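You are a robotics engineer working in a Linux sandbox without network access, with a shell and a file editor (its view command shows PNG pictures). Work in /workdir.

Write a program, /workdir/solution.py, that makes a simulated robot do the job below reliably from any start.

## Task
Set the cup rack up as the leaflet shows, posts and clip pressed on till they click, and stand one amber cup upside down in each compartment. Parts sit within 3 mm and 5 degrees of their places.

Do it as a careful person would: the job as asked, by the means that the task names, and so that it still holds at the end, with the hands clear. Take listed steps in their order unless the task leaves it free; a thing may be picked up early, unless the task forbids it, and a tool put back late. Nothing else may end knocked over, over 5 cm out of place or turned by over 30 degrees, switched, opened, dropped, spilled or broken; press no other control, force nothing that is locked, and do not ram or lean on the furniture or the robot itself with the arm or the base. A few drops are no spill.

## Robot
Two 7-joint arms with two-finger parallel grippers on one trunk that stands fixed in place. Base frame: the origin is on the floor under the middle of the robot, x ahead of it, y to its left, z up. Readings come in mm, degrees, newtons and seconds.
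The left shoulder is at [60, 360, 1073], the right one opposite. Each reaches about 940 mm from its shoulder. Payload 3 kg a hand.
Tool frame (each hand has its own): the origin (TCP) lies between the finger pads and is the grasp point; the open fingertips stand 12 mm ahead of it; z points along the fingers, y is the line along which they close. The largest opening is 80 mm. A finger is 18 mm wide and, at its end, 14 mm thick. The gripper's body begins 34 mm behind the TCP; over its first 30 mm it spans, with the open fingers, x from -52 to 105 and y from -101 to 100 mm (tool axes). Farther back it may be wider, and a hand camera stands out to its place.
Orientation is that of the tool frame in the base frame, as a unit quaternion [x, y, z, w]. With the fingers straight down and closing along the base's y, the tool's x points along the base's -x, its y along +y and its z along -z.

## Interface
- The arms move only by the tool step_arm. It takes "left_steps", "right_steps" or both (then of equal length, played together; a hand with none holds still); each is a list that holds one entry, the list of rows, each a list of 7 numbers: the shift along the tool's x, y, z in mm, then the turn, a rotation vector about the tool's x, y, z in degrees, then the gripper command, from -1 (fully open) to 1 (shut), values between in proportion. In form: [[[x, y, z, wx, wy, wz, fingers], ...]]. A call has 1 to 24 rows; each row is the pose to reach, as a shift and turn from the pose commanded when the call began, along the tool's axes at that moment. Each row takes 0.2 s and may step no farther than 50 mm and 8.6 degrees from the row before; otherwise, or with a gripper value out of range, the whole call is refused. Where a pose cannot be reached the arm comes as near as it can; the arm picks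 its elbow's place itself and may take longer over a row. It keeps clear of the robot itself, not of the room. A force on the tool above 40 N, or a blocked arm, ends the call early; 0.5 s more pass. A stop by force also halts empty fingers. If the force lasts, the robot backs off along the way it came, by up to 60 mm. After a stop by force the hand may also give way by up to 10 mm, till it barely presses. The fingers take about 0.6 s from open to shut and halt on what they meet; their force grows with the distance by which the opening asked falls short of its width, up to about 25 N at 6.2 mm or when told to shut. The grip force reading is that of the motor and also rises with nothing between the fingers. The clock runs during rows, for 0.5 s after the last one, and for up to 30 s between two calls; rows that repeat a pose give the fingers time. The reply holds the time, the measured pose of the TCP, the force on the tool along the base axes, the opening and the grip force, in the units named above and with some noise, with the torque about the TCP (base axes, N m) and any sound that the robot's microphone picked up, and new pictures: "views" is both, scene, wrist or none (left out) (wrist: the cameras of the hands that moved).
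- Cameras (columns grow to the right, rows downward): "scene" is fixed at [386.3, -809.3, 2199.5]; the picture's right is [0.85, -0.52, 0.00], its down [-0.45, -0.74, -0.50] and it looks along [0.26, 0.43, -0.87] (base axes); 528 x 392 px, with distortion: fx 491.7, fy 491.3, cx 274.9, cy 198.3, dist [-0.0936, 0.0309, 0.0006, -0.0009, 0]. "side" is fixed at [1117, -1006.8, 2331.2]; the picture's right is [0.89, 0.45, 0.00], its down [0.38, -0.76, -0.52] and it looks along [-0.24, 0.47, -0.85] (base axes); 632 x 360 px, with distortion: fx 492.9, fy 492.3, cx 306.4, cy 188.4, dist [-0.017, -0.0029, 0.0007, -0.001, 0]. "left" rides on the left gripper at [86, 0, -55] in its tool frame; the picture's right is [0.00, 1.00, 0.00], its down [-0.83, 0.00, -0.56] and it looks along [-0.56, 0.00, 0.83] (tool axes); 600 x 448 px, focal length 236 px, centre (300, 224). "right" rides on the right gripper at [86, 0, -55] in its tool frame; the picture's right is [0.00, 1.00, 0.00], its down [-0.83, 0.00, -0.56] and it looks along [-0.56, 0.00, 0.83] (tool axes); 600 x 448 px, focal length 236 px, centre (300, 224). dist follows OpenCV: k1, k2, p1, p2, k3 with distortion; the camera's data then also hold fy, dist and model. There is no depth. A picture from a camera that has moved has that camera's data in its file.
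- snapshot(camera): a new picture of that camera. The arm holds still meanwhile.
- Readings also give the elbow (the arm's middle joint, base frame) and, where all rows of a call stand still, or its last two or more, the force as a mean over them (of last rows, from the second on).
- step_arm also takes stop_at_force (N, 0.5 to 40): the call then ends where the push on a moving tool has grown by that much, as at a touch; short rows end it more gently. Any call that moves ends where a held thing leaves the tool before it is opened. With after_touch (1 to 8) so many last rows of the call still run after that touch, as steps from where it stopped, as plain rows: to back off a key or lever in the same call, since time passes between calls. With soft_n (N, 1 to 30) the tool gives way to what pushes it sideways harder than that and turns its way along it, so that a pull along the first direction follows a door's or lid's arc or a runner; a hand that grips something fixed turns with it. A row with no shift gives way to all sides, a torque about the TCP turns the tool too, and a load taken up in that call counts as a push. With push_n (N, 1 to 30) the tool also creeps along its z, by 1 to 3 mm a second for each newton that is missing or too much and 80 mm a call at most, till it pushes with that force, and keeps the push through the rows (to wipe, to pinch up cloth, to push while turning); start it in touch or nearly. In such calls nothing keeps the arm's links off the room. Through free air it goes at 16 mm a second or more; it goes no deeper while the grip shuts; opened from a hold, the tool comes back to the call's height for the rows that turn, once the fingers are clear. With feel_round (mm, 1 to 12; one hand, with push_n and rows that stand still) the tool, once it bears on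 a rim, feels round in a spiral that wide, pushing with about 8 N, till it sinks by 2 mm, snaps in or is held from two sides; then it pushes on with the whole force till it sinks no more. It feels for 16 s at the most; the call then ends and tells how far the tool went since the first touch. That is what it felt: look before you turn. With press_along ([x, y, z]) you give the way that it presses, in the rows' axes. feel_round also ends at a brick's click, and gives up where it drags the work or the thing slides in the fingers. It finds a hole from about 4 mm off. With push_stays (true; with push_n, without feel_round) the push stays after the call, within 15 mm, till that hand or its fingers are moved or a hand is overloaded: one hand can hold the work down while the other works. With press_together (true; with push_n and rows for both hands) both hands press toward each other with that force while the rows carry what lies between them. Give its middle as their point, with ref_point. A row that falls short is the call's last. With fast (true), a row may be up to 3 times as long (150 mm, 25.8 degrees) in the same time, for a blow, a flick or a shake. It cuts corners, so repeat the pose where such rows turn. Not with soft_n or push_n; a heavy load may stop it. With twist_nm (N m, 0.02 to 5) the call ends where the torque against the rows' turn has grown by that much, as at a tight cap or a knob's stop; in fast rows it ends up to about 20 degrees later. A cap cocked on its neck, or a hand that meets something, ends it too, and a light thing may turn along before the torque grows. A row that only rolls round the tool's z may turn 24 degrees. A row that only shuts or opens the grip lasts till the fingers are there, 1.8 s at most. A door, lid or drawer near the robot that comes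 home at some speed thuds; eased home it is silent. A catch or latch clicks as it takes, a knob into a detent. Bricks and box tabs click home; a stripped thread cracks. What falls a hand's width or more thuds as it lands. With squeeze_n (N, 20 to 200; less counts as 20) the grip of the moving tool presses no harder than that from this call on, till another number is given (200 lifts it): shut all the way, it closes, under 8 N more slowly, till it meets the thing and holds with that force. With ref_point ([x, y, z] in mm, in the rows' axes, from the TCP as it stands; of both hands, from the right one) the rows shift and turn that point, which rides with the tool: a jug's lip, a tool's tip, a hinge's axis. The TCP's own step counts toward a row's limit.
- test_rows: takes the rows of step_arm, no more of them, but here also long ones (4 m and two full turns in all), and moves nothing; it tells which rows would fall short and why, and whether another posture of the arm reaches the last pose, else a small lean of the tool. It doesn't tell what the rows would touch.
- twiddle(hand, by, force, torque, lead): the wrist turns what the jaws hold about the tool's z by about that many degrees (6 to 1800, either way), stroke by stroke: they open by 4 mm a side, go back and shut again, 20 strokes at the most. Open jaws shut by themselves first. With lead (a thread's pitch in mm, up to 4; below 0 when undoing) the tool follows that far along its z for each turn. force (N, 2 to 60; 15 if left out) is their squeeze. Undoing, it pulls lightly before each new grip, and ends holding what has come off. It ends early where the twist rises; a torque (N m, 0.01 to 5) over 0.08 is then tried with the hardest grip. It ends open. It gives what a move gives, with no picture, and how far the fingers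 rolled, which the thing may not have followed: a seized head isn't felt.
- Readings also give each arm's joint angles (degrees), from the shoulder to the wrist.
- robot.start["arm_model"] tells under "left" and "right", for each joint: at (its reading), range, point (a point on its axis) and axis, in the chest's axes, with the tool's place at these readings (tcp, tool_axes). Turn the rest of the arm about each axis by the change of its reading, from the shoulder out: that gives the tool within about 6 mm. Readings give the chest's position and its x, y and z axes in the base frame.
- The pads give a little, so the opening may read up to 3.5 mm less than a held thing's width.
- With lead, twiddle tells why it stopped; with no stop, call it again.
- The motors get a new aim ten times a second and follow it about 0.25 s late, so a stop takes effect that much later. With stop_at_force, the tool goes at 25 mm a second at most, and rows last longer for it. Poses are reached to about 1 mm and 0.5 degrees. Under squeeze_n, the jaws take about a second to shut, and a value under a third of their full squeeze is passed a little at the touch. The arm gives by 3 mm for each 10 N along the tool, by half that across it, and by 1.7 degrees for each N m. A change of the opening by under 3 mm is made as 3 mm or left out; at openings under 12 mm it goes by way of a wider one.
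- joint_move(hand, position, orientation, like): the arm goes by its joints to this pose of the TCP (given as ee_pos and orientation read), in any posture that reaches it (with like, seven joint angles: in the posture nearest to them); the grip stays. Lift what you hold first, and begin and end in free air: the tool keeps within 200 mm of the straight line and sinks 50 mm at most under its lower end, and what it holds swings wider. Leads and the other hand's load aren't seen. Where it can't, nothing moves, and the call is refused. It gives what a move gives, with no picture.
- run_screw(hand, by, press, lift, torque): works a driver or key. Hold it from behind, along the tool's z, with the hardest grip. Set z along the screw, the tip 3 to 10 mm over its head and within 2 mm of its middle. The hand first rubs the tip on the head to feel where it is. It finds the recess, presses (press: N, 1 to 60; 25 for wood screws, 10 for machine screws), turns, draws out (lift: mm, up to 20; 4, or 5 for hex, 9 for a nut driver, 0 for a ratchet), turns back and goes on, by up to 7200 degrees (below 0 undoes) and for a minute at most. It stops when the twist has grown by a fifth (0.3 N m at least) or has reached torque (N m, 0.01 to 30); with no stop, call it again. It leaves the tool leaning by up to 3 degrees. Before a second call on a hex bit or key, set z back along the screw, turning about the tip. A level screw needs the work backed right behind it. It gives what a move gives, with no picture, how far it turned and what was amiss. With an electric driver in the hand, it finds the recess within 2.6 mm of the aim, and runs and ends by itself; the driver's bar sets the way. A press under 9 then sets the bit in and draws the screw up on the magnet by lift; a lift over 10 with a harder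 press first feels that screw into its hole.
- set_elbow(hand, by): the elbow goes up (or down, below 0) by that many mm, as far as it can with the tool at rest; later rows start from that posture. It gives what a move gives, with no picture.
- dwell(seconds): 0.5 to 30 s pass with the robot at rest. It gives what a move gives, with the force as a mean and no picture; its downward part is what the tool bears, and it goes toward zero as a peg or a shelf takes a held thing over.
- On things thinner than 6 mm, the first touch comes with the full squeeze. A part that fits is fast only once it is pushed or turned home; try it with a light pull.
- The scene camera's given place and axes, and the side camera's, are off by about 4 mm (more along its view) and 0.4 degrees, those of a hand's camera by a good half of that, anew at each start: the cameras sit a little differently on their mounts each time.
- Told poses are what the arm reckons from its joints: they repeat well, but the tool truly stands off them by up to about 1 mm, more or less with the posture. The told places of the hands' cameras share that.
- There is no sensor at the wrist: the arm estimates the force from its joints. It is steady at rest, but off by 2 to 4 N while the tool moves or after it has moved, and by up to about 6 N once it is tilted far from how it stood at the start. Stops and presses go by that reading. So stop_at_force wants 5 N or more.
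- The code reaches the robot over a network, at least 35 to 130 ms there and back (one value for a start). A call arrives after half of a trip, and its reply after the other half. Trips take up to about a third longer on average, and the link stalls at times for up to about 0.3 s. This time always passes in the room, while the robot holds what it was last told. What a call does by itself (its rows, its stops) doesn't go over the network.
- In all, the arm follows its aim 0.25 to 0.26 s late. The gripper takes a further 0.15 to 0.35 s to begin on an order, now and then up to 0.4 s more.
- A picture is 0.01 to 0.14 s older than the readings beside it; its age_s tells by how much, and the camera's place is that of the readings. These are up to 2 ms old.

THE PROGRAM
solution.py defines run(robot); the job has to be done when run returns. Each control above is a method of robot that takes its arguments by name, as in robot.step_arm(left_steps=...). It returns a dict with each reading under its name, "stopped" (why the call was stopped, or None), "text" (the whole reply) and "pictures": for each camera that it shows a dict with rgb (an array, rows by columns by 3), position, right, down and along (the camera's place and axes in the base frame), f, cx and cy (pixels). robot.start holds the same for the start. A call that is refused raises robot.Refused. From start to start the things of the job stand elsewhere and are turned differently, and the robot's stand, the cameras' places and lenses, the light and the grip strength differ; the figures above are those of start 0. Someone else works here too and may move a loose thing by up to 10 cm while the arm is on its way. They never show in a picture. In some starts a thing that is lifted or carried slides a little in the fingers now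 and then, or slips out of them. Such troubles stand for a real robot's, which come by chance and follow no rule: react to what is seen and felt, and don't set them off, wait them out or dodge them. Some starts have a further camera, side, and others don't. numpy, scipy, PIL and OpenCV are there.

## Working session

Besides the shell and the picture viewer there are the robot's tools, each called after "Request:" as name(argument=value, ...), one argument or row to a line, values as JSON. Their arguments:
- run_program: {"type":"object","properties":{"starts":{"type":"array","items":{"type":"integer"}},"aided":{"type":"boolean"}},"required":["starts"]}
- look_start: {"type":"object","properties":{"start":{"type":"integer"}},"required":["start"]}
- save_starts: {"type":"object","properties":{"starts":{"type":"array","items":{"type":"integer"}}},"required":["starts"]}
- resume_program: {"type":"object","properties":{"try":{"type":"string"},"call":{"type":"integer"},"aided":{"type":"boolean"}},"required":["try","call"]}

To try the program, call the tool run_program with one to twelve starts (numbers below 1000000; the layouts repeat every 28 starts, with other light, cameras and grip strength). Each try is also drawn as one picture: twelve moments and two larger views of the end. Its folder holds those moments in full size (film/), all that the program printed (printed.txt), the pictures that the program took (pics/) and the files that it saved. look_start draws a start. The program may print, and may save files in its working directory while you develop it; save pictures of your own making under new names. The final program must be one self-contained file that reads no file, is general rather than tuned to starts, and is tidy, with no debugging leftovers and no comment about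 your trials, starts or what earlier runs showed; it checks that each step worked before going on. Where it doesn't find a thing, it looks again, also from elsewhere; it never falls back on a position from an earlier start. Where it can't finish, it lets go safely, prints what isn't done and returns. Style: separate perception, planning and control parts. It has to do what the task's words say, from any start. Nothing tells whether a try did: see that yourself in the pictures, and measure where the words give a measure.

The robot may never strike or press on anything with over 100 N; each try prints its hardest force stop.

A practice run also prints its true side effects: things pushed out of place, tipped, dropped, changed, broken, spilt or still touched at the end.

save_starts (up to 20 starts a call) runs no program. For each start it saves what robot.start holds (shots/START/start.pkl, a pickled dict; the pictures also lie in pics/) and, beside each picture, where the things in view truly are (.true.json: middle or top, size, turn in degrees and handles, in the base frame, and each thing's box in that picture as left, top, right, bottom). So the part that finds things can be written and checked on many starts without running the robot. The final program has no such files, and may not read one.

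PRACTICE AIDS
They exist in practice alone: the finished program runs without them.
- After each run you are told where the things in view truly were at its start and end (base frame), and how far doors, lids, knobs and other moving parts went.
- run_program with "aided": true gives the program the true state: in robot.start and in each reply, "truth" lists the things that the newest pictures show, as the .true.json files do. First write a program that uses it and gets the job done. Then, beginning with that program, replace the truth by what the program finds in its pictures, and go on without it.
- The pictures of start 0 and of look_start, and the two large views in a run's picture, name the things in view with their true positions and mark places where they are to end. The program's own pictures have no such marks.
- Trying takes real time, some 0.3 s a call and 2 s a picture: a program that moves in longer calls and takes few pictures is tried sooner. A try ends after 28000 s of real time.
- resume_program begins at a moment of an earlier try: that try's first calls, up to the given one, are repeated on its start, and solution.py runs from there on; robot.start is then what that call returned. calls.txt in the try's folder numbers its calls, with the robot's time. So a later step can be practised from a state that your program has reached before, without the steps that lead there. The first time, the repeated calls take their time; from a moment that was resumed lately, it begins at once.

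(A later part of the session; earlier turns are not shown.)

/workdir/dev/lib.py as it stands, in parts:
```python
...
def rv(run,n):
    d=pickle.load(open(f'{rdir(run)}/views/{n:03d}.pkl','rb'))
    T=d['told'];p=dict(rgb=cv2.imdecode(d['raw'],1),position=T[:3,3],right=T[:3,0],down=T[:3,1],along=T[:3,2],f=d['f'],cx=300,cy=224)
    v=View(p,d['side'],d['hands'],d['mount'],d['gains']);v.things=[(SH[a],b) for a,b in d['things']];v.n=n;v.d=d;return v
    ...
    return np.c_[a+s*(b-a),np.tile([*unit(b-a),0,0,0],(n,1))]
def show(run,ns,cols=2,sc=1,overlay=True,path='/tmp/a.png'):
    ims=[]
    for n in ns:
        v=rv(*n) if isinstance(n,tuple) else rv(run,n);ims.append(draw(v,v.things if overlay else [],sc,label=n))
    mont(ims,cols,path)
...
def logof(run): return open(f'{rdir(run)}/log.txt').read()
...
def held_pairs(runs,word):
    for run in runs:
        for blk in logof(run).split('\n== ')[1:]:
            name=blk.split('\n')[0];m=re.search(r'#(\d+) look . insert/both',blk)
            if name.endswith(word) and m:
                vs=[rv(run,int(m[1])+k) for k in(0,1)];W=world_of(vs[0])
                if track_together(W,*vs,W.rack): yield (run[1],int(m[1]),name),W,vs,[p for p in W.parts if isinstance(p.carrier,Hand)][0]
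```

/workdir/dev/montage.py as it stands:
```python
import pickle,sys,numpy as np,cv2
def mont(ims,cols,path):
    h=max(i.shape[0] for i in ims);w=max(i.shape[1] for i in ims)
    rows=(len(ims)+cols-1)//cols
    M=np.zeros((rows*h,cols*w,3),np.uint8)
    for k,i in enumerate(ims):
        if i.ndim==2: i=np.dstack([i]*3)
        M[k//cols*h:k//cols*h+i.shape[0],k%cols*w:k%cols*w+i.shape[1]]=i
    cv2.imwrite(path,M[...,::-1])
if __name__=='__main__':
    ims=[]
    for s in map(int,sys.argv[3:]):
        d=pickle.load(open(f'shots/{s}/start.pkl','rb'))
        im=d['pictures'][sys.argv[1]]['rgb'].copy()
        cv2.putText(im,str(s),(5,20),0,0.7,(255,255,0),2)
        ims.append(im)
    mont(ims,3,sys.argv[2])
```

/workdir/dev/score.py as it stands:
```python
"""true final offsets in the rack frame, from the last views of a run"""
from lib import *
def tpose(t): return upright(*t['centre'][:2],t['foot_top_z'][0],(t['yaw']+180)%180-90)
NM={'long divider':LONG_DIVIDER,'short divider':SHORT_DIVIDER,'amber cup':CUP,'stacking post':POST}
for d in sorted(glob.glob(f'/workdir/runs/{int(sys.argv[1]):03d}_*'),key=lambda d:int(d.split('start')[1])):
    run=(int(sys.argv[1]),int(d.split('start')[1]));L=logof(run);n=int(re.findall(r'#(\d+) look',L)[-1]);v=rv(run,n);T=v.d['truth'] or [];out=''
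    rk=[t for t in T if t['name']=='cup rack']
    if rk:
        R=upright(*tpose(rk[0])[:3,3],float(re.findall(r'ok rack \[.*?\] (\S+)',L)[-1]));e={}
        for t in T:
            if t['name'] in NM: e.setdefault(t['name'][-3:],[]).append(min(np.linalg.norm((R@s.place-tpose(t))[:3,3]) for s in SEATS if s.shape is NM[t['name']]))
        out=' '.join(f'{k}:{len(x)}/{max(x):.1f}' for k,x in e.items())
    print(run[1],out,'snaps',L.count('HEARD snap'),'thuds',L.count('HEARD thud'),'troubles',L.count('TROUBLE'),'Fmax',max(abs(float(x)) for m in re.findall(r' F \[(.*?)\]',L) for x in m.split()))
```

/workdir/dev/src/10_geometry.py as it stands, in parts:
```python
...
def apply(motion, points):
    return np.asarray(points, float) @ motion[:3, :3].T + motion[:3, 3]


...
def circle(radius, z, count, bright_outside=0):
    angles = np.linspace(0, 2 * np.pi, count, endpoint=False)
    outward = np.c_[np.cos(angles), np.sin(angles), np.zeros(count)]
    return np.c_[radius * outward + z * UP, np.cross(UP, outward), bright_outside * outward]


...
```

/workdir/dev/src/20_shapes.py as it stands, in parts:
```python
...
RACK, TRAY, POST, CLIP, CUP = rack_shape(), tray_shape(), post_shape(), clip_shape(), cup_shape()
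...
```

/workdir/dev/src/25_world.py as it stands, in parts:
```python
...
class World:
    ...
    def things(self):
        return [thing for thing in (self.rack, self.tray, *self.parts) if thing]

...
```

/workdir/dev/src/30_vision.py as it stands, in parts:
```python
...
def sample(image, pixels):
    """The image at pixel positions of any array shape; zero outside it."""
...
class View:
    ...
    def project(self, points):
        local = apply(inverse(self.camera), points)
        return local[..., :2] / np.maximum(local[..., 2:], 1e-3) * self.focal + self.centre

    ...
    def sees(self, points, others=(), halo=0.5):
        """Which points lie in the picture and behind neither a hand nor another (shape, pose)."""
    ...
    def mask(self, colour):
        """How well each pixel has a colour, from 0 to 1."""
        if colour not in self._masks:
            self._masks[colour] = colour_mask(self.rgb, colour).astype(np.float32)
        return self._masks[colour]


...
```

Request:
run_program(
  starts=[8,9,10,11,12,13,14,15,16,17,3,2],
  aided=true,
)

```text
start 8: the program ran to its end; ended at 649 s after 331 calls; force stops 0; side effects: none; picture: runs/011_start8/film.png
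truly, at the start (base frame, mm): cup rack middle [801.0, -123.0, 771.0], turned -86.0 degrees; long divider middle [743.0, 185.0, 770.0], turned -92.0 degrees; long divider middle [791.0, 184.0, 770.0], turned -92.0 degrees; short divider middle [839.0, 182.0, 770.0], turned -92.0 degrees; short divider middle [887.0, 180.0, 770.0], turned -92.0 degrees; amber cup middle [855.0, -336.0, 796.0], turned -90.0 degrees; amber cup middle [855.0, -420.0, 796.0], turned -90.0 degrees; amber cup middle [855.0, -504.0, 796.0], turned -90.0 degrees; amber cup middle [775.0, -336.0, 796.0], turned -90.0 degrees; amber cup middle [775.0, -420.0, 796.0], turned -90.0 degrees; amber cup middle [775.0, -504.0, 796.0], turned -90.0 degrees; amber cup middle [695.0, -336.0, 796.0], turned -90.0 degrees; amber cup middle [695.0, -420.0, 796.0], turned -90.0 degrees; amber cup middle [695.0, -504.0, 796.0], turned -90.0 degrees; stacking post middle [685.0, 299.0, 778.0], turned -92.0 degrees; stacking post middle [683.0, 249.0, 778.0], turned -92.0 degrees
truly, at the end (base frame, mm): cup rack middle [800.0, -123.0, 771.0], turned -90.0 degrees; long divider middle [836.0, -123.0, 768.0], turned -90.0 degrees; long divider middle [764.0, -123.0, 768.0], turned -90.0 degrees; short divider middle [800.0, -166.0, 768.0], turned 180.0 degrees; short divider middle [801.0, -80.0, 768.0], turned 180.0 degrees; amber cup middle [727.0, -122.0, 792.0], turned -75.0 degrees; amber cup middle [728.0, -36.0, 792.0], turned -60.0 degrees; amber cup middle [727.0, -210.0, 792.0], turned -61.0 degrees; amber cup middle [802.0, -36.0, 792.0], turned -60.0 degrees; amber cup middle [874.0, -123.0, 792.0], turned -60.0 degrees; amber cup middle [874.0, -37.0, 792.0], turned -46.0 degrees; amber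 cup middle [874.0, -210.0, 792.0], turned -90.0 degrees; amber cup middle [799.0, -209.0, 792.0], turned -76.0 degrees; amber cup middle [802.0, -123.0, 792.0], turned -60.0 degrees; stacking post middle [695.0, -247.0, 821.0], turned -135.0 degrees; stacking post middle [696.0, 3.0, 821.0], turned -120.0 degrees
The rack is set up and filled.
calls 331 wall 779

start 9: the program ran to its end; ended at 672 s after 336 calls; force stops 0; side effects: none; picture: runs/011_start9/film.png
truly, at the start (base frame, mm): cup rack middle [813.0, -128.0, 771.0], turned -83.0 degrees; long divider middle [731.0, 195.0, 770.0], turned -80.0 degrees; long divider middle [778.0, 203.0, 770.0], turned -80.0 degrees; short divider middle [826.0, 211.0, 770.0], turned -80.0 degrees; short divider middle [873.0, 219.0, 770.0], turned -80.0 degrees; amber cup middle [855.0, -336.0, 796.0], turned -90.0 degrees; amber cup middle [855.0, -420.0, 796.0], turned -90.0 degrees; amber cup middle [855.0, -504.0, 796.0], turned -90.0 degrees; amber cup middle [775.0, -336.0, 796.0], turned -90.0 degrees; amber cup middle [775.0, -420.0, 796.0], turned -90.0 degrees; amber cup middle [775.0, -504.0, 796.0], turned -90.0 degrees; amber cup middle [695.0, -336.0, 796.0], turned -90.0 degrees; amber cup middle [695.0, -420.0, 796.0], turned -90.0 degrees; amber cup middle [695.0, -504.0, 796.0], turned -90.0 degrees; stacking post middle [651.0, 294.0, 778.0], turned -80.0 degrees; stacking post middle [659.0, 245.0, 778.0], turned -80.0 degrees
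truly, at the end (base frame, mm): cup rack middle [811.0, -125.0, 771.0], turned -90.0 degrees; long divider middle [847.0, -125.0, 768.0], turned -90.0 degrees; long divider middle [775.0, -125.0, 768.0], turned -90.0 degrees; short divider middle [811.0, -168.0, 768.0], turned 180.0 degrees; short divider middle [812.0, -82.0, 768.0], turned 0.0 degrees; amber cup middle [739.0, -124.0, 792.0], turned -75.0 degrees; amber cup middle [737.0, -37.0, 792.0], turned -60.0 degrees; amber cup middle [737.0, -210.0, 792.0], turned -60.0 degrees; amber cup middle [810.0, -210.0, 792.0], turned -75.0 degrees; amber cup middle [884.0, -211.0, 792.0], turned -60.0 degrees; amber cup middle [810.0, -38.0, 792.0], turned -45.0 degrees; amber cup middle [884.0, -38.0, 792.0], turned -75.0 degrees; amber cup middle [885.0, -124.0, 792.0], turned -60.0 degrees; amber cup middle [811.0, -125.0, 792.0], turned -45.0 degrees; stacking post middle [706.0, -249.0, 821.0], turned -121.0 degrees; stacking post middle [707.0, 1.0, 821.0], turned -105.0 degrees
The rack is set up and filled.
calls 336 wall 788

start 10: the program ran to its end; ended at 733 s after 375 calls; force stops 0; side effects: none; picture: runs/011_start10/film.png
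truly, at the start (base frame, mm): cup rack middle [792.0, -129.0, 771.0], turned -98.0 degrees; long divider middle [732.0, 181.0, 770.0], turned -89.0 degrees; long divider middle [780.0, 181.0, 770.0], turned -89.0 degrees; short divider middle [828.0, 182.0, 770.0], turned -89.0 degrees; short divider middle [876.0, 183.0, 770.0], turned -89.0 degrees; amber cup middle [857.0, -341.0, 796.0], turned -91.0 degrees; amber cup middle [856.0, -425.0, 796.0], turned -91.0 degrees; amber cup middle [855.0, -509.0, 796.0], turned -91.0 degrees; amber cup middle [777.0, -339.0, 796.0], turned -91.0 degrees; amber cup middle [776.0, -423.0, 796.0], turned -91.0 degrees; amber cup middle [775.0, -507.0, 796.0], turned -91.0 degrees; amber cup middle [697.0, -338.0, 796.0], turned -91.0 degrees; amber cup middle [696.0, -422.0, 796.0], turned -91.0 degrees; amber cup middle [695.0, -506.0, 796.0], turned -91.0 degrees; stacking post middle [669.0, 292.0, 778.0], turned -89.0 degrees; stacking post middle [670.0, 242.0, 778.0], turned -89.0 degrees
truly, at the end (base frame, mm): cup rack middle [791.0, -128.0, 771.0], turned -91.0 degrees; long divider middle [827.0, -129.0, 768.0], turned -91.0 degrees; long divider middle [755.0, -128.0, 768.0], turned -91.0 degrees; short divider middle [790.0, -172.0, 768.0], turned 179.0 degrees; short divider middle [791.0, -85.0, 768.0], turned -1.0 degrees; amber cup middle [718.0, -214.0, 792.0], turned -77.0 degrees; amber cup middle [718.0, -127.0, 792.0], turned -36.0 degrees; amber cup middle [855.0, -509.0, 796.0], turned -91.0 degrees; amber cup middle [792.0, -42.0, 792.0], turned -61.0 degrees; amber cup middle [863.0, -216.0, 792.0], turned -77.0 degrees; amber cup middle [866.0, -42.0, 792.0], turned -62.0 degrees; amber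 cup middle [864.0, -129.0, 792.0], turned -77.0 degrees; amber cup middle [790.0, -214.0, 792.0], turned -77.0 degrees; amber cup middle [791.0, -129.0, 792.0], turned -62.0 degrees; stacking post middle [684.0, -252.0, 821.0], turned -136.0 degrees; stacking post middle [688.0, -2.0, 821.0], turned -105.0 degrees
near left cup: the rack is not where it was
near left cup: the rack is not where it was
near left cup: the rack is not where it was
near left cup: the rack is not where it was
near left cup: the rack is not where it was
near left cup: the rack is not where it was
Not done: near left cup
calls 375 wall 931

start 11: the program ran to its end; ended at 700 s after 354 calls; force stops 0; side effects: none; picture: runs/011_start11/film.png
truly, at the start (base frame, mm): cup rack middle [795.0, -126.0, 771.0], turned -91.0 degrees; long divider middle [731.0, 215.0, 770.0], turned -83.0 degrees; long divider middle [779.0, 220.0, 770.0], turned -83.0 degrees; short divider middle [827.0, 226.0, 770.0], turned -83.0 degrees; short divider middle [874.0, 231.0, 770.0], turned -83.0 degrees; amber cup middle [855.0, -336.0, 796.0], turned -90.0 degrees; amber cup middle [855.0, -420.0, 796.0], turned -90.0 degrees; amber cup middle [855.0, -504.0, 796.0], turned -90.0 degrees; amber cup middle [775.0, -336.0, 796.0], turned -90.0 degrees; amber cup middle [775.0, -420.0, 796.0], turned -90.0 degrees; amber cup middle [775.0, -504.0, 796.0], turned -90.0 degrees; amber cup middle [695.0, -336.0, 796.0], turned -90.0 degrees; amber cup middle [695.0, -420.0, 796.0], turned -90.0 degrees; amber cup middle [695.0, -504.0, 796.0], turned -90.0 degrees; stacking post middle [657.0, 319.0, 778.0], turned -83.0 degrees; stacking post middle [663.0, 269.0, 778.0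], turned -83.0 degrees
truly, at the end (base frame, mm): cup rack middle [792.0, -125.0, 771.0], turned -90.0 degrees; long divider middle [828.0, -124.0, 768.0], turned -90.0 degrees; long divider middle [756.0, -125.0, 768.0], turned -90.0 degrees; short divider middle [792.0, -168.0, 768.0], turned -180.0 degrees; short divider middle [792.0, -82.0, 768.0], turned 0.0 degrees; amber cup middle [720.0, -125.0, 792.0], turned -75.0 degrees; amber cup middle [719.0, -38.0, 792.0], turned -60.0 degrees; amber cup middle [720.0, -212.0, 792.0], turned -60.0 degrees; amber cup middle [866.0, -211.0, 792.0], turned -89.0 degrees; amber cup middle [865.0, -124.0, 792.0], turned -60.0 degrees; amber cup middle [864.0, -38.0, 792.0], turned -60.0 degrees; amber cup middle [792.0, -124.0, 792.0], turned -75.0 degrees; amber cup middle [792.0, -212.0, 792.0], turned -75.0 degrees; amber cup middle [791.0, -37.0, 792.0], turned -45.0 degrees; stacking post middle [688.0, -250.0, 821.0], turned -120.0 degrees; stacking post middle [686.0, 0.0, 821.0], turned -105.0 degrees
drawing the rack near: the fingers shut to 0 mm instead of 6 mm
The rack is set up and filled.
calls 354 wall 810

start 12: the program ran to its end; ended at 774 s after 394 calls; force stops 0; side effects: none; picture: runs/011_start12/film.png
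truly, at the start (base frame, mm): cup rack middle [762.0, -115.0, 771.0], turned -87.0 degrees; long divider middle [750.0, 207.0, 770.0], turned -95.0 degrees; long divider middle [798.0, 203.0, 770.0], turned -95.0 degrees; short divider middle [846.0, 198.0, 770.0], turned -95.0 degrees; short divider middle [893.0, 194.0, 770.0], turned -95.0 degrees; amber cup middle [855.0, -336.0, 796.0], turned -90.0 degrees; amber cup middle [855.0, -420.0, 796.0], turned -90.0 degrees; amber cup middle [855.0, -504.0, 796.0], turned -90.0 degrees; amber cup middle [775.0, -336.0, 796.0], turned -90.0 degrees; amber cup middle [775.0, -420.0, 796.0], turned -90.0 degrees; amber cup middle [775.0, -504.0, 796.0], turned -90.0 degrees; amber cup middle [695.0, -336.0, 796.0], turned -90.0 degrees; amber cup middle [695.0, -420.0, 796.0], turned -90.0 degrees; amber cup middle [695.0, -504.0, 796.0], turned -90.0 degrees; stacking post middle [699.0, 325.0, 778.0], turned -95.0 degrees; stacking post middle [694.0, 275.0, 778.0], turned -95.0 degrees
truly, at the end (base frame, mm): cup rack middle [761.0, -121.0, 771.0], turned -90.0 degrees; long divider middle [797.0, -121.0, 768.0], turned -90.0 degrees; long divider middle [725.0, -122.0, 768.0], turned -90.0 degrees; short divider middle [761.0, -165.0, 768.0], turned -180.0 degrees; short divider middle [761.0, -78.0, 768.0], turned -180.0 degrees; amber cup middle [689.0, -209.0, 792.0], turned -70.0 degrees; amber cup middle [687.0, -35.0, 792.0], turned -59.0 degrees; amber cup middle [687.0, -123.0, 792.0], turned -59.0 degrees; amber cup middle [835.0, -121.0, 792.0], turned -75.0 degrees; amber cup middle [835.0, -207.0, 792.0], turned -75.0 degrees; amber cup middle [835.0, -33.0, 792.0], turned -59.0 degrees;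 amber cup middle [761.0, -121.0, 792.0], turned -74.0 degrees; amber cup middle [761.0, -209.0, 792.0], turned -74.0 degrees; amber cup middle [760.0, -34.0, 792.0], turned -44.0 degrees; stacking post middle [657.0, -247.0, 821.0], turned -135.0 degrees; stacking post middle [655.0, 3.0, 821.0], turned -120.0 degrees
right short divider: the seat is out of reach
middle right cup: the cup does not sit right
The rack is set up and filled.
calls 394 wall 911

start 13: the program ran to its end; ended at 522 s after 257 calls; force stops 0; side effects: none; picture: runs/011_start13/film.png
truly, at the start (base frame, mm): cup rack middle [789.0, -124.0, 771.0], turned -98.0 degrees; long divider middle [755.0, 187.0, 770.0], turned -92.0 degrees; long divider middle [803.0, 185.0, 770.0], turned -92.0 degrees; short divider middle [851.0, 184.0, 770.0], turned -92.0 degrees; short divider middle [899.0, 182.0, 770.0], turned -92.0 degrees; amber cup middle [855.0, -336.0, 796.0], turned -90.0 degrees; amber cup middle [855.0, -420.0, 796.0], turned -90.0 degrees; amber cup middle [855.0, -504.0, 796.0], turned -90.0 degrees; amber cup middle [775.0, -336.0, 796.0], turned -90.0 degrees; amber cup middle [775.0, -420.0, 796.0], turned -90.0 degrees; amber cup middle [775.0, -504.0, 796.0], turned -90.0 degrees; amber cup middle [695.0, -336.0, 796.0], turned -90.0 degrees; amber cup middle [695.0, -420.0, 796.0], turned -90.0 degrees; amber cup middle [695.0, -504.0, 796.0], turned -90.0 degrees; stacking post middle [697.0, 301.0, 778.0], turned -92.0 degrees; stacking post middle [695.0, 251.0, 778.0], turned -92.0 degrees
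truly, at the end (base frame, mm): cup rack middle [787.0, -124.0, 771.0], turned -90.0 degrees; long divider middle [823.0, -124.0, 768.0], turned -90.0 degrees; long divider middle [751.0, -125.0, 768.0], turned -90.0 degrees; short divider middle [787.0, -168.0, 768.0], turned -180.0 degrees; short divider middle [787.0, -82.0, 768.0], turned -180.0 degrees; amber cup middle [855.0, -336.0, 796.0], turned -90.0 degrees; amber cup middle [855.0, -420.0, 796.0], turned -90.0 degrees; amber cup middle [855.0, -504.0, 796.0], turned -90.0 degrees; amber cup middle [775.0, -336.0, 796.0], turned -90.0 degrees; amber cup middle [775.0, -420.0, 796.0], turned -90.0 degrees; amber cup middle [775.0, -504.0, 796.0], turned -90.0 degrees; amber cup middle [695.0, -336.0, 796.0], turned -90.0 degrees; amber cup middle [695.0, -420.0, 796.0], turned -90.0 degrees; amber cup middle [695.0, -504.0, 796.0], turned -90.0 degrees; stacking post middle [682.0, 1.0, 821.0], turned -120.0 degrees; stacking post middle [892.0, 1.0, 821.0], turned -89.0 degrees
far left post: the load slipped in the left hand
near right post: no post is in sight
near right post: no post is in sight
near right post: no post is in sight
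near right post: no post is in sight
near right post: no post is in sight
near right post: no post is in sight
Not done: near right post; clip; far left cup; far middle cup; far right cup; middle left cup; middle middle cup; middle right cup; near left cup; near middle cup; near right cup
calls 257 wall 598

start 14: the program ran to its end; ended at 800 s after 397 calls; force stops 0; side effects: none; picture: runs/011_start14/film.png
truly, at the start (base frame, mm): cup rack middle [785.0, -117.0, 771.0], turned -87.0 degrees; long divider middle [774.0, 226.0, 770.0], turned -103.0 degrees; long divider middle [821.0, 215.0, 770.0], turned -103.0 degrees; short divider middle [868.0, 205.0, 770.0], turned -103.0 degrees; short divider middle [915.0, 194.0, 770.0], turned -103.0 degrees; amber cup middle [865.0, -335.0, 796.0], turned -94.0 degrees; amber cup middle [859.0, -419.0, 796.0], turned -94.0 degrees; amber cup middle [853.0, -503.0, 796.0], turned -94.0 degrees; amber cup middle [785.0, -330.0, 796.0], turned -94.0 degrees; amber cup middle [779.0, -413.0, 796.0], turned -94.0 degrees; amber cup middle [773.0, -497.0, 796.0], turned -94.0 degrees; amber cup middle [705.0, -324.0, 796.0], turned -94.0 degrees; amber cup middle [699.0, -408.0, 796.0], turned -94.0 degrees; amber cup middle [693.0, -491.0, 796.0], turned -94.0 degrees; stacking post middle [738.0, 348.0, 778.0], turned -103.0 degrees; stacking post middle [727.0, 300.0, 778.0], turned -103.0 degrees
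truly, at the end (base frame, mm): cup rack middle [785.0, -123.0, 771.0], turned -89.0 degrees; long divider middle [821.0, -123.0, 768.0], turned -89.0 degrees; long divider middle [749.0, -124.0, 768.0], turned -89.0 degrees; short divider middle [786.0, -166.0, 768.0], turned -179.0 degrees; short divider middle [785.0, -80.0, 768.0], turned 1.0 degrees; amber cup middle [712.0, -124.0, 792.0], turned -78.0 degrees; amber cup middle [711.0, -37.0, 792.0], turned -64.0 degrees; amber cup middle [714.0, -211.0, 792.0], turned -63.0 degrees; amber cup middle [859.0, -122.0, 792.0], turned -78.0 degrees; amber cup middle [860.0, -209.0, 792.0], turned -79.0 degrees; amber cup middle [858.0, -35.0, 792.0], turned -63.0 degrees; amber cup middle [786.0, -122.0, 792.0], turned -79.0 degrees; amber cup middle [787.0, -210.0, 792.0], turned -79.0 degrees; amber cup middle [784.0, -36.0, 792.0], turned -48.0 degrees; stacking post middle [681.0, -250.0, 821.0], turned -148.0 degrees; stacking post middle [678.0, 0.0, 821.0], turned -135.0 degrees
far right cup: the cup does not sit right
far right cup: the cup does not sit right
The rack is set up and filled.
calls 397 wall 942

start 15: the program ran to its end; ended at 641 s after 336 calls; force stops 0; side effects: none; picture: runs/011_start15/film.png
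truly, at the start (base frame, mm): cup rack middle [758.0, -131.0, 771.0], turned -90.0 degrees; long divider middle [749.0, 197.0, 770.0], turned -93.0 degrees; long divider middle [797.0, 195.0, 770.0], turned -93.0 degrees; short divider middle [845.0, 192.0, 770.0], turned -93.0 degrees; short divider middle [893.0, 190.0, 770.0], turned -93.0 degrees; amber cup middle [859.0, -345.0, 796.0], turned -95.0 degrees; amber cup middle [852.0, -428.0, 796.0], turned -95.0 degrees; amber cup middle [844.0, -512.0, 796.0], turned -95.0 degrees; amber cup middle [779.0, -338.0, 796.0], turned -95.0 degrees; amber cup middle [772.0, -421.0, 796.0], turned -95.0 degrees; amber cup middle [765.0, -505.0, 796.0], turned -95.0 degrees; amber cup middle [700.0, -331.0, 796.0], turned -95.0 degrees; amber cup middle [692.0, -414.0, 796.0], turned -95.0 degrees; amber cup middle [685.0, -498.0, 796.0], turned -95.0 degrees; stacking post middle [693.0, 312.0, 778.0], turned -93.0 degrees; stacking post middle [690.0, 262.0, 778.0], turned -93.0 degrees
truly, at the end (base frame, mm): cup rack middle [754.0, -124.0, 771.0], turned -89.0 degrees; long divider middle [791.0, -123.0, 768.0], turned -89.0 degrees; long divider middle [718.0, -124.0, 768.0], turned -89.0 degrees; short divider middle [755.0, -167.0, 768.0], turned -179.0 degrees; short divider middle [754.0, -81.0, 768.0], turned -179.0 degrees; amber cup middle [682.0, -210.0, 792.0], turned -79.0 degrees; amber cup middle [681.0, -124.0, 792.0], turned -79.0 degrees; amber cup middle [680.0, -38.0, 792.0], turned -48.0 degrees; amber cup middle [755.0, -209.0, 792.0], turned -79.0 degrees; amber cup middle [754.0, -37.0, 792.0], turned -79.0 degrees; amber cup middle [829.0, -209.0, 792.0], turned -64.0 degrees;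 amber cup middle [755.0, -123.0, 792.0], turned -79.0 degrees; amber cup middle [827.0, -36.0, 792.0], turned -64.0 degrees; amber cup middle [827.0, -123.0, 792.0], turned -49.0 degrees; stacking post middle [651.0, -250.0, 821.0], turned -134.0 degrees; stacking post middle [648.0, 0.0, 821.0], turned -120.0 degrees
The rack is set up and filled.
calls 336 wall 745

start 16: the program ran to its end; ended at 740 s after 382 calls; force stops 0; side effects: none; picture: runs/011_start16/film.png
truly, at the start (base frame, mm): cup rack middle [802.0, -130.0, 771.0], turned -98.0 degrees; long divider middle [739.0, 221.0, 770.0], turned -89.0 degrees; long divider middle [787.0, 222.0, 770.0], turned -89.0 degrees; short divider middle [835.0, 224.0, 770.0], turned -89.0 degrees; short divider middle [883.0, 225.0, 770.0], turned -89.0 degrees; amber cup middle [855.0, -336.0, 796.0], turned -90.0 degrees; amber cup middle [855.0, -420.0, 796.0], turned -90.0 degrees; amber cup middle [855.0, -504.0, 796.0], turned -90.0 degrees; amber cup middle [775.0, -336.0, 796.0], turned -90.0 degrees; amber cup middle [775.0, -420.0, 796.0], turned -90.0 degrees; amber cup middle [775.0, -504.0, 796.0], turned -90.0 degrees; amber cup middle [695.0, -336.0, 796.0], turned -90.0 degrees; amber cup middle [695.0, -420.0, 796.0], turned -90.0 degrees; amber cup middle [695.0, -504.0, 796.0], turned -90.0 degrees; stacking post middle [675.0, 332.0, 778.0], turned -89.0 degrees; stacking post middle [676.0, 282.0, 778.0], turned -89.0 degrees
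truly, at the end (base frame, mm): cup rack middle [800.0, -125.0, 771.0], turned -91.0 degrees; long divider middle [837.0, -126.0, 768.0], turned -91.0 degrees; long divider middle [764.0, -124.0, 768.0], turned -91.0 degrees; short divider middle [799.0, -168.0, 768.0], turned 179.0 degrees; short divider middle [801.0, -82.0, 768.0], turned 179.0 degrees; amber cup middle [727.0, -124.0, 792.0], turned -76.0 degrees; amber cup middle [728.0, -37.0, 792.0], turned -61.0 degrees; amber cup middle [725.0, -211.0, 792.0], turned -61.0 degrees; amber cup middle [801.0, -38.0, 792.0], turned -69.0 degrees; amber cup middle [801.0, -125.0, 792.0], turned -61.0 degrees; amber cup middle [874.0, -40.0, 792.0], turned -61.0 degrees; amber cup middle [873.0, -126.0, 792.0], turned -76.0 degrees; amber cup middle [799.0, -212.0, 792.0], turned -76.0 degrees; amber cup middle [872.0, -212.0, 792.0], turned -61.0 degrees; stacking post middle [693.0, -248.0, 821.0], turned -136.0 degrees; stacking post middle [697.0, 2.0, 821.0], turned -121.0 degrees
drawing the rack near: the fingers shut to 0 mm instead of 6 mm
middle right cup: the cup does not sit right
The rack is set up and filled.
calls 382 wall 881

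start 17: the program ran to its end; ended at 509 s after 256 calls; force stops 0; side effects: cup rack post on the floor; picture: runs/011_start17/film.png
truly, at the start (base frame, mm): cup rack middle [765.0, -127.0, 771.0], turned -92.0 degrees; long divider middle [733.0, 168.0, 770.0], turned -89.0 degrees; long divider middle [781.0, 169.0, 770.0], turned -89.0 degrees; short divider middle [829.0, 170.0, 770.0], turned -89.0 degrees; short divider middle [877.0, 170.0, 770.0], turned -89.0 degrees; amber cup middle [855.0, -336.0, 796.0], turned -90.0 degrees; amber cup middle [855.0, -420.0, 796.0], turned -90.0 degrees; amber cup middle [855.0, -504.0, 796.0], turned -90.0 degrees; amber cup middle [775.0, -336.0, 796.0], turned -90.0 degrees; amber cup middle [775.0, -420.0, 796.0], turned -90.0 degrees; amber cup middle [775.0, -504.0, 796.0], turned -90.0 degrees; amber cup middle [695.0, -336.0, 796.0], turned -90.0 degrees; amber cup middle [695.0, -420.0, 796.0], turned -90.0 degrees; amber cup middle [695.0, -504.0, 796.0], turned -90.0 degrees; stacking post middle [669.0, 279.0, 778.0], turned -89.0 degrees; stacking post middle [670.0, 229.0, 778.0], turned -89.0 degrees
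truly, at the end (base frame, mm): cup rack middle [763.0, -123.0, 771.0], turned -91.0 degrees; long divider middle [800.0, -124.0, 768.0], turned -91.0 degrees; long divider middle [727.0, -123.0, 768.0], turned -91.0 degrees; short divider middle [763.0, -166.0, 768.0], turned 179.0 degrees; short divider middle [764.0, -81.0, 768.0], turned 179.0 degrees; amber cup middle [855.0, -336.0, 796.0], turned -90.0 degrees; amber cup middle [855.0, -420.0, 796.0], turned -90.0 degrees; amber cup middle [855.0, -504.0, 796.0], turned -90.0 degrees; amber cup middle [775.0, -336.0, 796.0], turned -90.0 degrees; amber cup middle [775.0, -420.0, 796.0], turned -90.0 degrees; amber cup middle [775.0, -504.0, 796.0], turned -90.0 degrees; amber cup middle [695.0, -336.0, 796.0], turned -90.0 degrees; amber cup middle [695.0, -420.0, 796.0], turned -90.0 degrees; amber cup middle [695.0, -504.0, 796.0], turned -90.0 degrees; stacking post middle [660.0, 3.0, 821.0], turned -121.0 degrees; stacking post middle [265.0, 192.0, 9.0], turned -92.0 degrees
near left post: the load slipped in the left hand
near right post: no post is in sight
near right post: no post is in sight
near right post: no post is in sight
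near right post: no post is in sight
near right post: no post is in sight
near right post: no post is in sight
Not done: near right post; clip; far left cup; far middle cup; far right cup; middle left cup; middle middle cup; middle right cup; near left cup; near middle cup; near right cup
calls 256 wall 569

start 3: the program ran to its end; ended at 790 s after 402 calls; force stops 0; side effects: none; picture: runs/011_start3/film.png
truly, at the start (base frame, mm): cup rack middle [797.0, -124.0, 771.0], turned -95.0 degrees; long divider middle [729.0, 200.0, 770.0], turned -87.0 degrees; long divider middle [777.0, 202.0, 770.0], turned -87.0 degrees; short divider middle [825.0, 204.0, 770.0], turned -87.0 degrees; short divider middle [873.0, 206.0, 770.0], turned -87.0 degrees; amber cup middle [852.0, -331.0, 796.0], turned -89.0 degrees; amber cup middle [854.0, -415.0, 796.0], turned -89.0 degrees; amber cup middle [856.0, -499.0, 796.0], turned -89.0 degrees; amber cup middle [772.0, -332.0, 796.0], turned -89.0 degrees; amber cup middle [774.0, -416.0, 796.0], turned -89.0 degrees; amber cup middle [776.0, -500.0, 796.0], turned -89.0 degrees; amber cup middle [692.0, -334.0, 796.0], turned -89.0 degrees; amber cup middle [694.0, -418.0, 796.0], turned -89.0 degrees; amber cup middle [696.0, -502.0, 796.0], turned -89.0 degrees; stacking post middle [662.0, 309.0, 778.0], turned -87.0 degrees; stacking post middle [665.0, 259.0, 778.0], turned -87.0 degrees
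truly, at the end (base frame, mm): cup rack middle [795.0, -125.0, 771.0], turned -91.0 degrees; long divider middle [832.0, -126.0, 768.0], turned -91.0 degrees; long divider middle [759.0, -125.0, 768.0], turned -91.0 degrees; short divider middle [794.0, -168.0, 768.0], turned 179.0 degrees; short divider middle [796.0, -82.0, 768.0], turned 179.0 degrees; amber cup middle [721.0, -211.0, 792.0], turned -76.0 degrees; amber cup middle [722.0, -125.0, 792.0], turned -19.0 degrees; amber cup middle [856.0, -499.0, 796.0], turned -89.0 degrees; amber cup middle [793.0, -211.0, 792.0], turned -76.0 degrees; amber cup middle [867.0, -214.0, 792.0], turned -75.0 degrees; amber cup middle [797.0, -38.0, 792.0], turned -46.0 degrees; amber cup middle [871.0, -40.0, 792.0], turned -60.0 degrees; amber cup middle [869.0, -127.0, 792.0], turned -60.0 degrees; amber cup middle [796.0, -125.0, 792.0], turned -45.0 degrees; stacking post middle [688.0, -248.0, 821.0], turned -135.0 degrees; stacking post middle [693.0, 2.0, 821.0], turned -106.0 degrees
far left post: the post does not go in
near left cup: the rack is not where it was
near left cup: the rack is not where it was
near left cup: the rack is not where it was
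near left cup: the rack is not where it was
near left cup: the rack is not where it was
near left cup: the rack is not where it was
Not done: near left cup
calls 402 wall 1015

start 2: the program ran to its end; ended at 787 s after 394 calls; force stops 0; side effects: none; picture: runs/011_start2/film.png
truly, at the start (base frame, mm): cup rack middle [766.0, -137.0, 771.0], turned -87.0 degrees; long divider middle [743.0, 197.0, 770.0], turned -88.0 degrees; long divider middle [791.0, 199.0, 770.0], turned -88.0 degrees; short divider middle [839.0, 200.0, 770.0], turned -88.0 degrees; short divider middle [887.0, 202.0, 770.0], turned -88.0 degrees; amber cup middle [855.0, -336.0, 796.0], turned -90.0 degrees; amber cup middle [855.0, -420.0, 796.0], turned -90.0 degrees; amber cup middle [855.0, -504.0, 796.0], turned -90.0 degrees; amber cup middle [775.0, -336.0, 796.0], turned -90.0 degrees; amber cup middle [775.0, -420.0, 796.0], turned -90.0 degrees; amber cup middle [775.0, -504.0, 796.0], turned -90.0 degrees; amber cup middle [695.0, -336.0, 796.0], turned -90.0 degrees; amber cup middle [695.0, -420.0, 796.0], turned -90.0 degrees; amber cup middle [695.0, -504.0, 796.0], turned -90.0 degrees; stacking post middle [678.0, 307.0, 778.0], turned -88.0 degrees; stacking post middle [680.0, 257.0, 778.0], turned -88.0 degrees
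truly, at the end (base frame, mm): cup rack middle [765.0, -119.0, 771.0], turned -89.0 degrees; long divider middle [801.0, -119.0, 768.0], turned -89.0 degrees; long divider middle [729.0, -120.0, 768.0], turned -89.0 degrees; short divider middle [766.0, -162.0, 768.0], turned -179.0 degrees; short divider middle [764.0, -76.0, 768.0], turned -179.0 degrees; amber cup middle [694.0, -206.0, 792.0], turned -74.0 degrees; amber cup middle [691.0, -33.0, 792.0], turned -57.0 degrees; amber cup middle [692.0, -120.0, 792.0], turned -59.0 degrees; amber cup middle [766.0, -206.0, 792.0], turned -74.0 degrees; amber cup middle [764.0, -32.0, 792.0], turned -59.0 degrees; amber cup middle [840.0, -204.0, 792.0], turned -59.0 degrees; amber cup middle [838.0, -117.0, 792.0], turned -74.0 degrees; amber cup middle [838.0, -31.0, 792.0], turned -63.0 degrees; amber cup middle [765.0, -119.0, 792.0], turned -44.0 degrees; stacking post middle [658.0, 4.0, 821.0], turned -119.0 degrees; stacking post middle [662.0, -246.0, 821.0], turned -131.0 degrees
drawing the rack near: the rack is not where it was
near left post: the load slipped in the left hand
near right post: no post is in sight
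near right post: no post is in sight
The rack is set up and filled.
calls 394 wall 936
```

```bash
cd /workdir/dev; python3 score.py 11; cd ../runs; for s in 13 17 2; do echo "-- $s"; grep -B4 -A2 "load slipped" 011_start$s/log.txt | grep -v "^==\|TROUBLE" | cut -c1-150; done; for s in 10 3; do grep -B3 -m2 "TROUBLE the rack is not" 011_start$s/log.txt | grep rack.\\[ | cut -c1-130; done; for s in 11 16; do grep -B4 -A12 "shut to 0" 011_start$s/log.txt | grep "rack\|feel\|grip"| cut -c1-130; done; grep -B1 -A8 -m1 "TROUBLE the rack is not" 011_start2/log.txt | grep rack.\\[ | cut -c1-130; grep -B30 "post does not go in" 011_start3/log.txt | grep -v "look\|rack" | cut -c1-130 | tail -9
```

```text
2 der:4/0.6 cup:9/1.3 ost:2/0.6 snaps 5 thuds 0 troubles 4 Fmax 21.2
3 der:4/1.1 cup:9/285.8 ost:2/1.7 snaps 5 thuds 0 troubles 7 Fmax 26.2
8 der:4/0.7 cup:9/2.0 ost:2/0.9 snaps 5 thuds 0 troubles 0 Fmax 21.9
9 der:4/1.0 cup:9/1.9 ost:2/1.4 snaps 5 thuds 0 troubles 0 Fmax 21.5
10 der:4/1.1 cup:9/293.7 ost:2/0.5 snaps 5 thuds 0 troubles 6 Fmax 19.9
11 der:4/0.8 cup:9/1.7 ost:2/0.7 snaps 5 thuds 0 troubles 1 Fmax 23.1
12 der:4/1.0 cup:9/1.9 ost:2/0.3 snaps 5 thuds 0 troubles 2 Fmax 24.4
13 der:4/1.1 cup:9/294.2 ost:2/0.0 snaps 3 thuds 0 troubles 7 Fmax 24.8
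14 der:4/0.6 cup:9/1.4 ost:2/0.9 snaps 5 thuds 0 troubles 2 Fmax 23.7
15 der:4/0.8 cup:9/1.4 ost:2/0.9 snaps 5 thuds 0 troubles 0 Fmax 22.9
16 der:4/0.7 cup:9/1.1 ost:2/0.4 snaps 5 thuds 0 troubles 2 Fmax 22.8
17 der:4/1.0 cup:9/295.9 ost:2/907.5 snaps 3 thuds 1 troubles 7 Fmax 21.2
-- 13
#113 t227 w281 lower_fingers/feel L [622.  203.3 799.9] g 33.3 F [-2.  -0.1  2. ]  
#114 t229 w283 grip/open L [622.  203.3 800. ] g 17.0 F [-1.8 -0.1  2. ]  
#115 t230 w285 fetch/rise L [622.2 203.5 825. ] g 17.0 F [ 0.8  1.5 -0.3]  
#116 t233 w287 attempt/go L [702.  113.1 865. ] g 0.0 F [-0.2  0.3  0.9]  9 (left hand): the held thing left the tool
#117 t234 w288 back_off/open L [701.9 113.1 865. ] g 0.0 F [0.5 0.6 1.9]  
-- 17
#132 t253 w298 lower_fingers/feel L [620.7 228.9 798.1] g 33.0 F [ 0.1 -1.4 -0.5]  
#133 t254 w299 grip/open L [620.7 228.9 798.3] g 16.8 F [-0.2 -1.2 -0.3]  
#134 t256 w301 fetch/rise L [620.8 229.  823.2] g 16.8 F [-0.5 -1.1 -1.9]  
#135 t258 w303 attempt/go L [605.9 119.5 866. ] g 0.0 F [ 0.6 -0.6 -0.3]  9 (left hand): the held thing left the tool
#136 t260 w304 back_off/open L [605.7 119.4 866.1] g 0.0 F [-0.1 -1.4  0.3] HEARD thud, thud 
-- 2
#147 t292 w341 lower_fingers/feel L [618.3 254.2 799.8] g 33.4 F [ 0.4 -0.3  1.4]  
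#148 t294 w342 grip/open L [618.3 254.2 799.8] g 17.2 F [ 0.5 -0.3  1.4]  
#149 t295 w344 fetch/rise L [618.4 254.6 824.2] g 17.2 F [-0.1  0.1  0.3]  
#150 t297 w346 attempt/go L [610.8 180.8 868.1] g 0.0 F [ 0.2 -0.5  1.3]  8 (left hand): the held thing left the tool
#151 t298 w347 back_off/open L [610.7 180.7 867.9] g 0.0 F [ 0.6 -1.2  0.9]  
    ok rack [ 700.7 -126.6  741.2] -0.7 d [-0.6  0.1  0.4  0.1 -0.1  0. ] s 0.44 1312 c 0.99 0.34
    NO rack [ 699.8 -128.1  741.4] -1.4 d [-1.4 -1.4  0.5  0.  -0.2 -0.7] s 0.32 1493 c 0.27 0.34
    ok rack [ 701.8 -126.2  740.8] -0.8 d [ 0.6  0.3 -0.1 -0.1  0.1 -0. ] s 0.46 912 c 0.97 0.22
    NO rack [ 700.5 -127.6  741.4] -1.5 d [-0.7 -1.1  0.6 -0.1 -0.3 -0.7] s 0.36 1389 c 0.28 0.3
    ok rack [ 696.3 -123.2  740.3] -1.2 d [-0.7 -0.2  0.7 -0.  -0.  -0.1] s 0.31 1316 c 0.96 0.31
    NO rack [ 696.5 -122.6  739.7] -0.7 d [-0.5  0.4  0.1  0.2 -0.1  0.4] s 0.43 1482 c 0.33 0.31
    ok rack [ 696.5 -123.1  740.3] -1.2 d [-0.7  0.6  0.7 -0.1 -0.1 -0.1] s 0.31 1302 c 0.97 0.31
    NO rack [ 695.7 -122.4  739.8] -0.8 d [-1.5  1.4  0.2  0.1 -0.1  0.3] s 0.41 1466 c 0.31 0.31
    ok rack [ 799.8 -128.1  739.2] -0.8 d [ 4.4 -1.3 -1.  -0.   0.1 -0.2] s 0.23 551 c 0.44 0.42
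#19 t43 w74 lower_fingers/feel R [ 688.  -126.8  796.9] g 21.4 F [-1.3  1.4 -0.4]  
#20 t44 w75 grip/open R [ 688.7 -127.1  797.1] g 0.0 F [-0.7  1.5 -0.3]  
    ok rack [ 887.2 -129.6  739. ] -0.9 d [-0. -0.  0. -0.  0. -0.] s 0.61 1820 c 0.97 0.94
    ok rack [ 792.3 -130.4  740.5] -8.7 d [-9.1 -3.   0.3  0.1  0.2 -0.6] s 0.42 559 c 0.55 0.44
#19 t40 w54 lower_fingers/feel R [ 681.8 -113.5  799.4] g 21.1 F [-0.2  0.7  0.7]  
#20 t41 w55 grip/open R [ 681.7 -113.6  799.4] g 0.0 F [-0.3  0.6  0.8]  
    ok rack [ 715.7 -122.4  740.8] -8.8 d [-0.  0.  0.  0.  0. -0.] s 0.64 1957 c 0.97 1.0
    NO rack [ 773.2 -129.   741.6] 3.3 d [8.  7.1 1.  0.  0.  0.1] s 0.16 562 c 0.61 0.45
    ok rack [ 689.7 -111.   741.1] 3.4 d [-0. -0. -0.  0. -0. -0.] s 0.68 1970 c 0.98 1.0
#129 t256 w302 insert/feel L [801.   -0.7 851.9] g 17.4 F [-1.1 -2.2  1.7]  9 (left hand): the force on the tool changed by as muc
#130 t257 w304 insert/rise L [801.2  -0.8 860.6] g 17.0 F [-0.4 -2.3  0.7]  
    ok post [800.5  -0.2 811.6] -0.2 d [ 0.2 -0.3  0.2  0.  -0.  -0. ] s 0.39 101 c 1.0 1.0
#133 t260 w309 insert/feel L [801.8  -0.8 852. ] g 17.0 F [-0.9 -0.3  0.1]  10 (left hand): the force on the tool changed by as mu
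#134 t261 w312 insert/rise L [800.9  -0.1 860.6] g 17.0 F [-3.4 -0.9 -0.5]  
    ok post [799.9   0.5 811.8] -0.2 d [ 0.3 -0.1 -0.2  0.  -0.  -0. ] s 0.4 103 c 1.0 1.0
#137 t265 w316 insert/feel L [801.7   1.5 850.5] g 17.0 F [ 0.9 -1.9  1.4]  9 (left hand): the force on the tool changed by as muc
#138 t266 w318 insert/rise L [801.6   1.5 860.6] g 17.0 F [ 0.4 -2.1 -1.5]  
TROUBLE the post does not go in
```

```bash
cd /workdir/dev; cat > q.py <<'E'
from lib import *
ims=[]
for s in (10,3):
    L=logof((11,s));n=int(re.findall(r'#(\d+) look',L[:L.index('TROUBLE the rack is not')])[-1]);v=rv((11,s),n)
    im=v.raw.copy();P=apply(v.things[0][1],RACK.body);P=P[v.sees(P,v.things[1:])];u=v.project(P)
    for p,m in zip(u,sample(v.mask('tan'),u)): cv2.circle(im,tuple(map(int,p)),2,(0,255,0) if m>.5 else (255,0,0),-1)
    print(np.median(sample(cv2.cvtColor(v.rgb,cv2.COLOR_RGB2HSV),u),0));ims.append(im[::-1,::-1].copy())
for s in (13,2):
    L=logof((11,s));n=int(re.findall(r'#(\d+) look L',L[L.index('load slipped'):])[0]);ims.append(rv((11,s),n).raw[::-1,::-1].copy());print(s,n)
mont([i[60:400,60:540] for i in ims],2,'/tmp/a.png')
E
python3 q.py; grep -A400 "load slipped" ../runs/011_start2/log.txt | grep "post \[6[12]" | cut -c1-120 | grep -v "c 0.0"
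```

```text
[ 24.02   0.54 105.87]
[ 25.29   0.47 139.63]
13 126
2 159
    NO post [616.3 206.3 748.9] 2.2 d [-3.4  2.1  0.1 -0.  -0.   0. ] s 0.12 135 c 0.52 1.0
    ok post [619.3 254.1 748.8] 2.2 d [ 1.4 -0.4 -0.   0.   0.  -0. ] s 0.22 92 c 0.84 1.0
    ok post [616.1 304.4 748.7] 2.3 d [1.2 0.4 0.1 0.  0.  0. ] s 0.25 183 c 0.86 1.0
    NO post [621.7 206.5 747.8] 2.3 d [ 2.9  2.5  0.  -0.   0.  -0. ] s 0.09 182 c 0.1 1.0
    ok post [616.7 304.7 748.4] 2.4 d [ 0.1 -0.  -0.2 -0.  -0.   0. ] s 0.43 91 c 0.99 1.0
    NO post [615.8 204.8 748.2] 2.4 d [-3.9  0.7 -0.  -0.  -0.  -0. ] s 0.02 39 c 0.43 0.71
    NO post [615.7 207.1 748.2] 2.3 d [-3.7  2.6 -0.  -0.  -0.  -0. ] s 0.04 183 c 0.21 1.0
    ok post [615.4 211.  748.8] 2.3 d [-3.8  6.6  0.6 -0.  -0.  -0. ] s 0.18 137 c 0.83 1.0
    NO post [615.6 254.5 748.4] 2.3 d [-1.8 -0.1 -0.   0.  -0.  -0. ] s 0.15 75 c 0.42 0.38
    NO post [614.3 304.4 748.5] 2.3 d [-1.1 -0.1 -0.   0.  -0.   0. ] s 0.05 81 c 0.16 1.0
    ok post [615.4 222.  748.5] 2.3 d [ 0.5 10.6  0.1 -0.  -0.   0. ] s 0.37 183 c 0.84 1.0
    ok post [616.3 222.4 748.8] 2.3 d [-0.3  0.1 -0.2  0.   0.  -0. ] s 0.36 88 c 0.91 1.0
```

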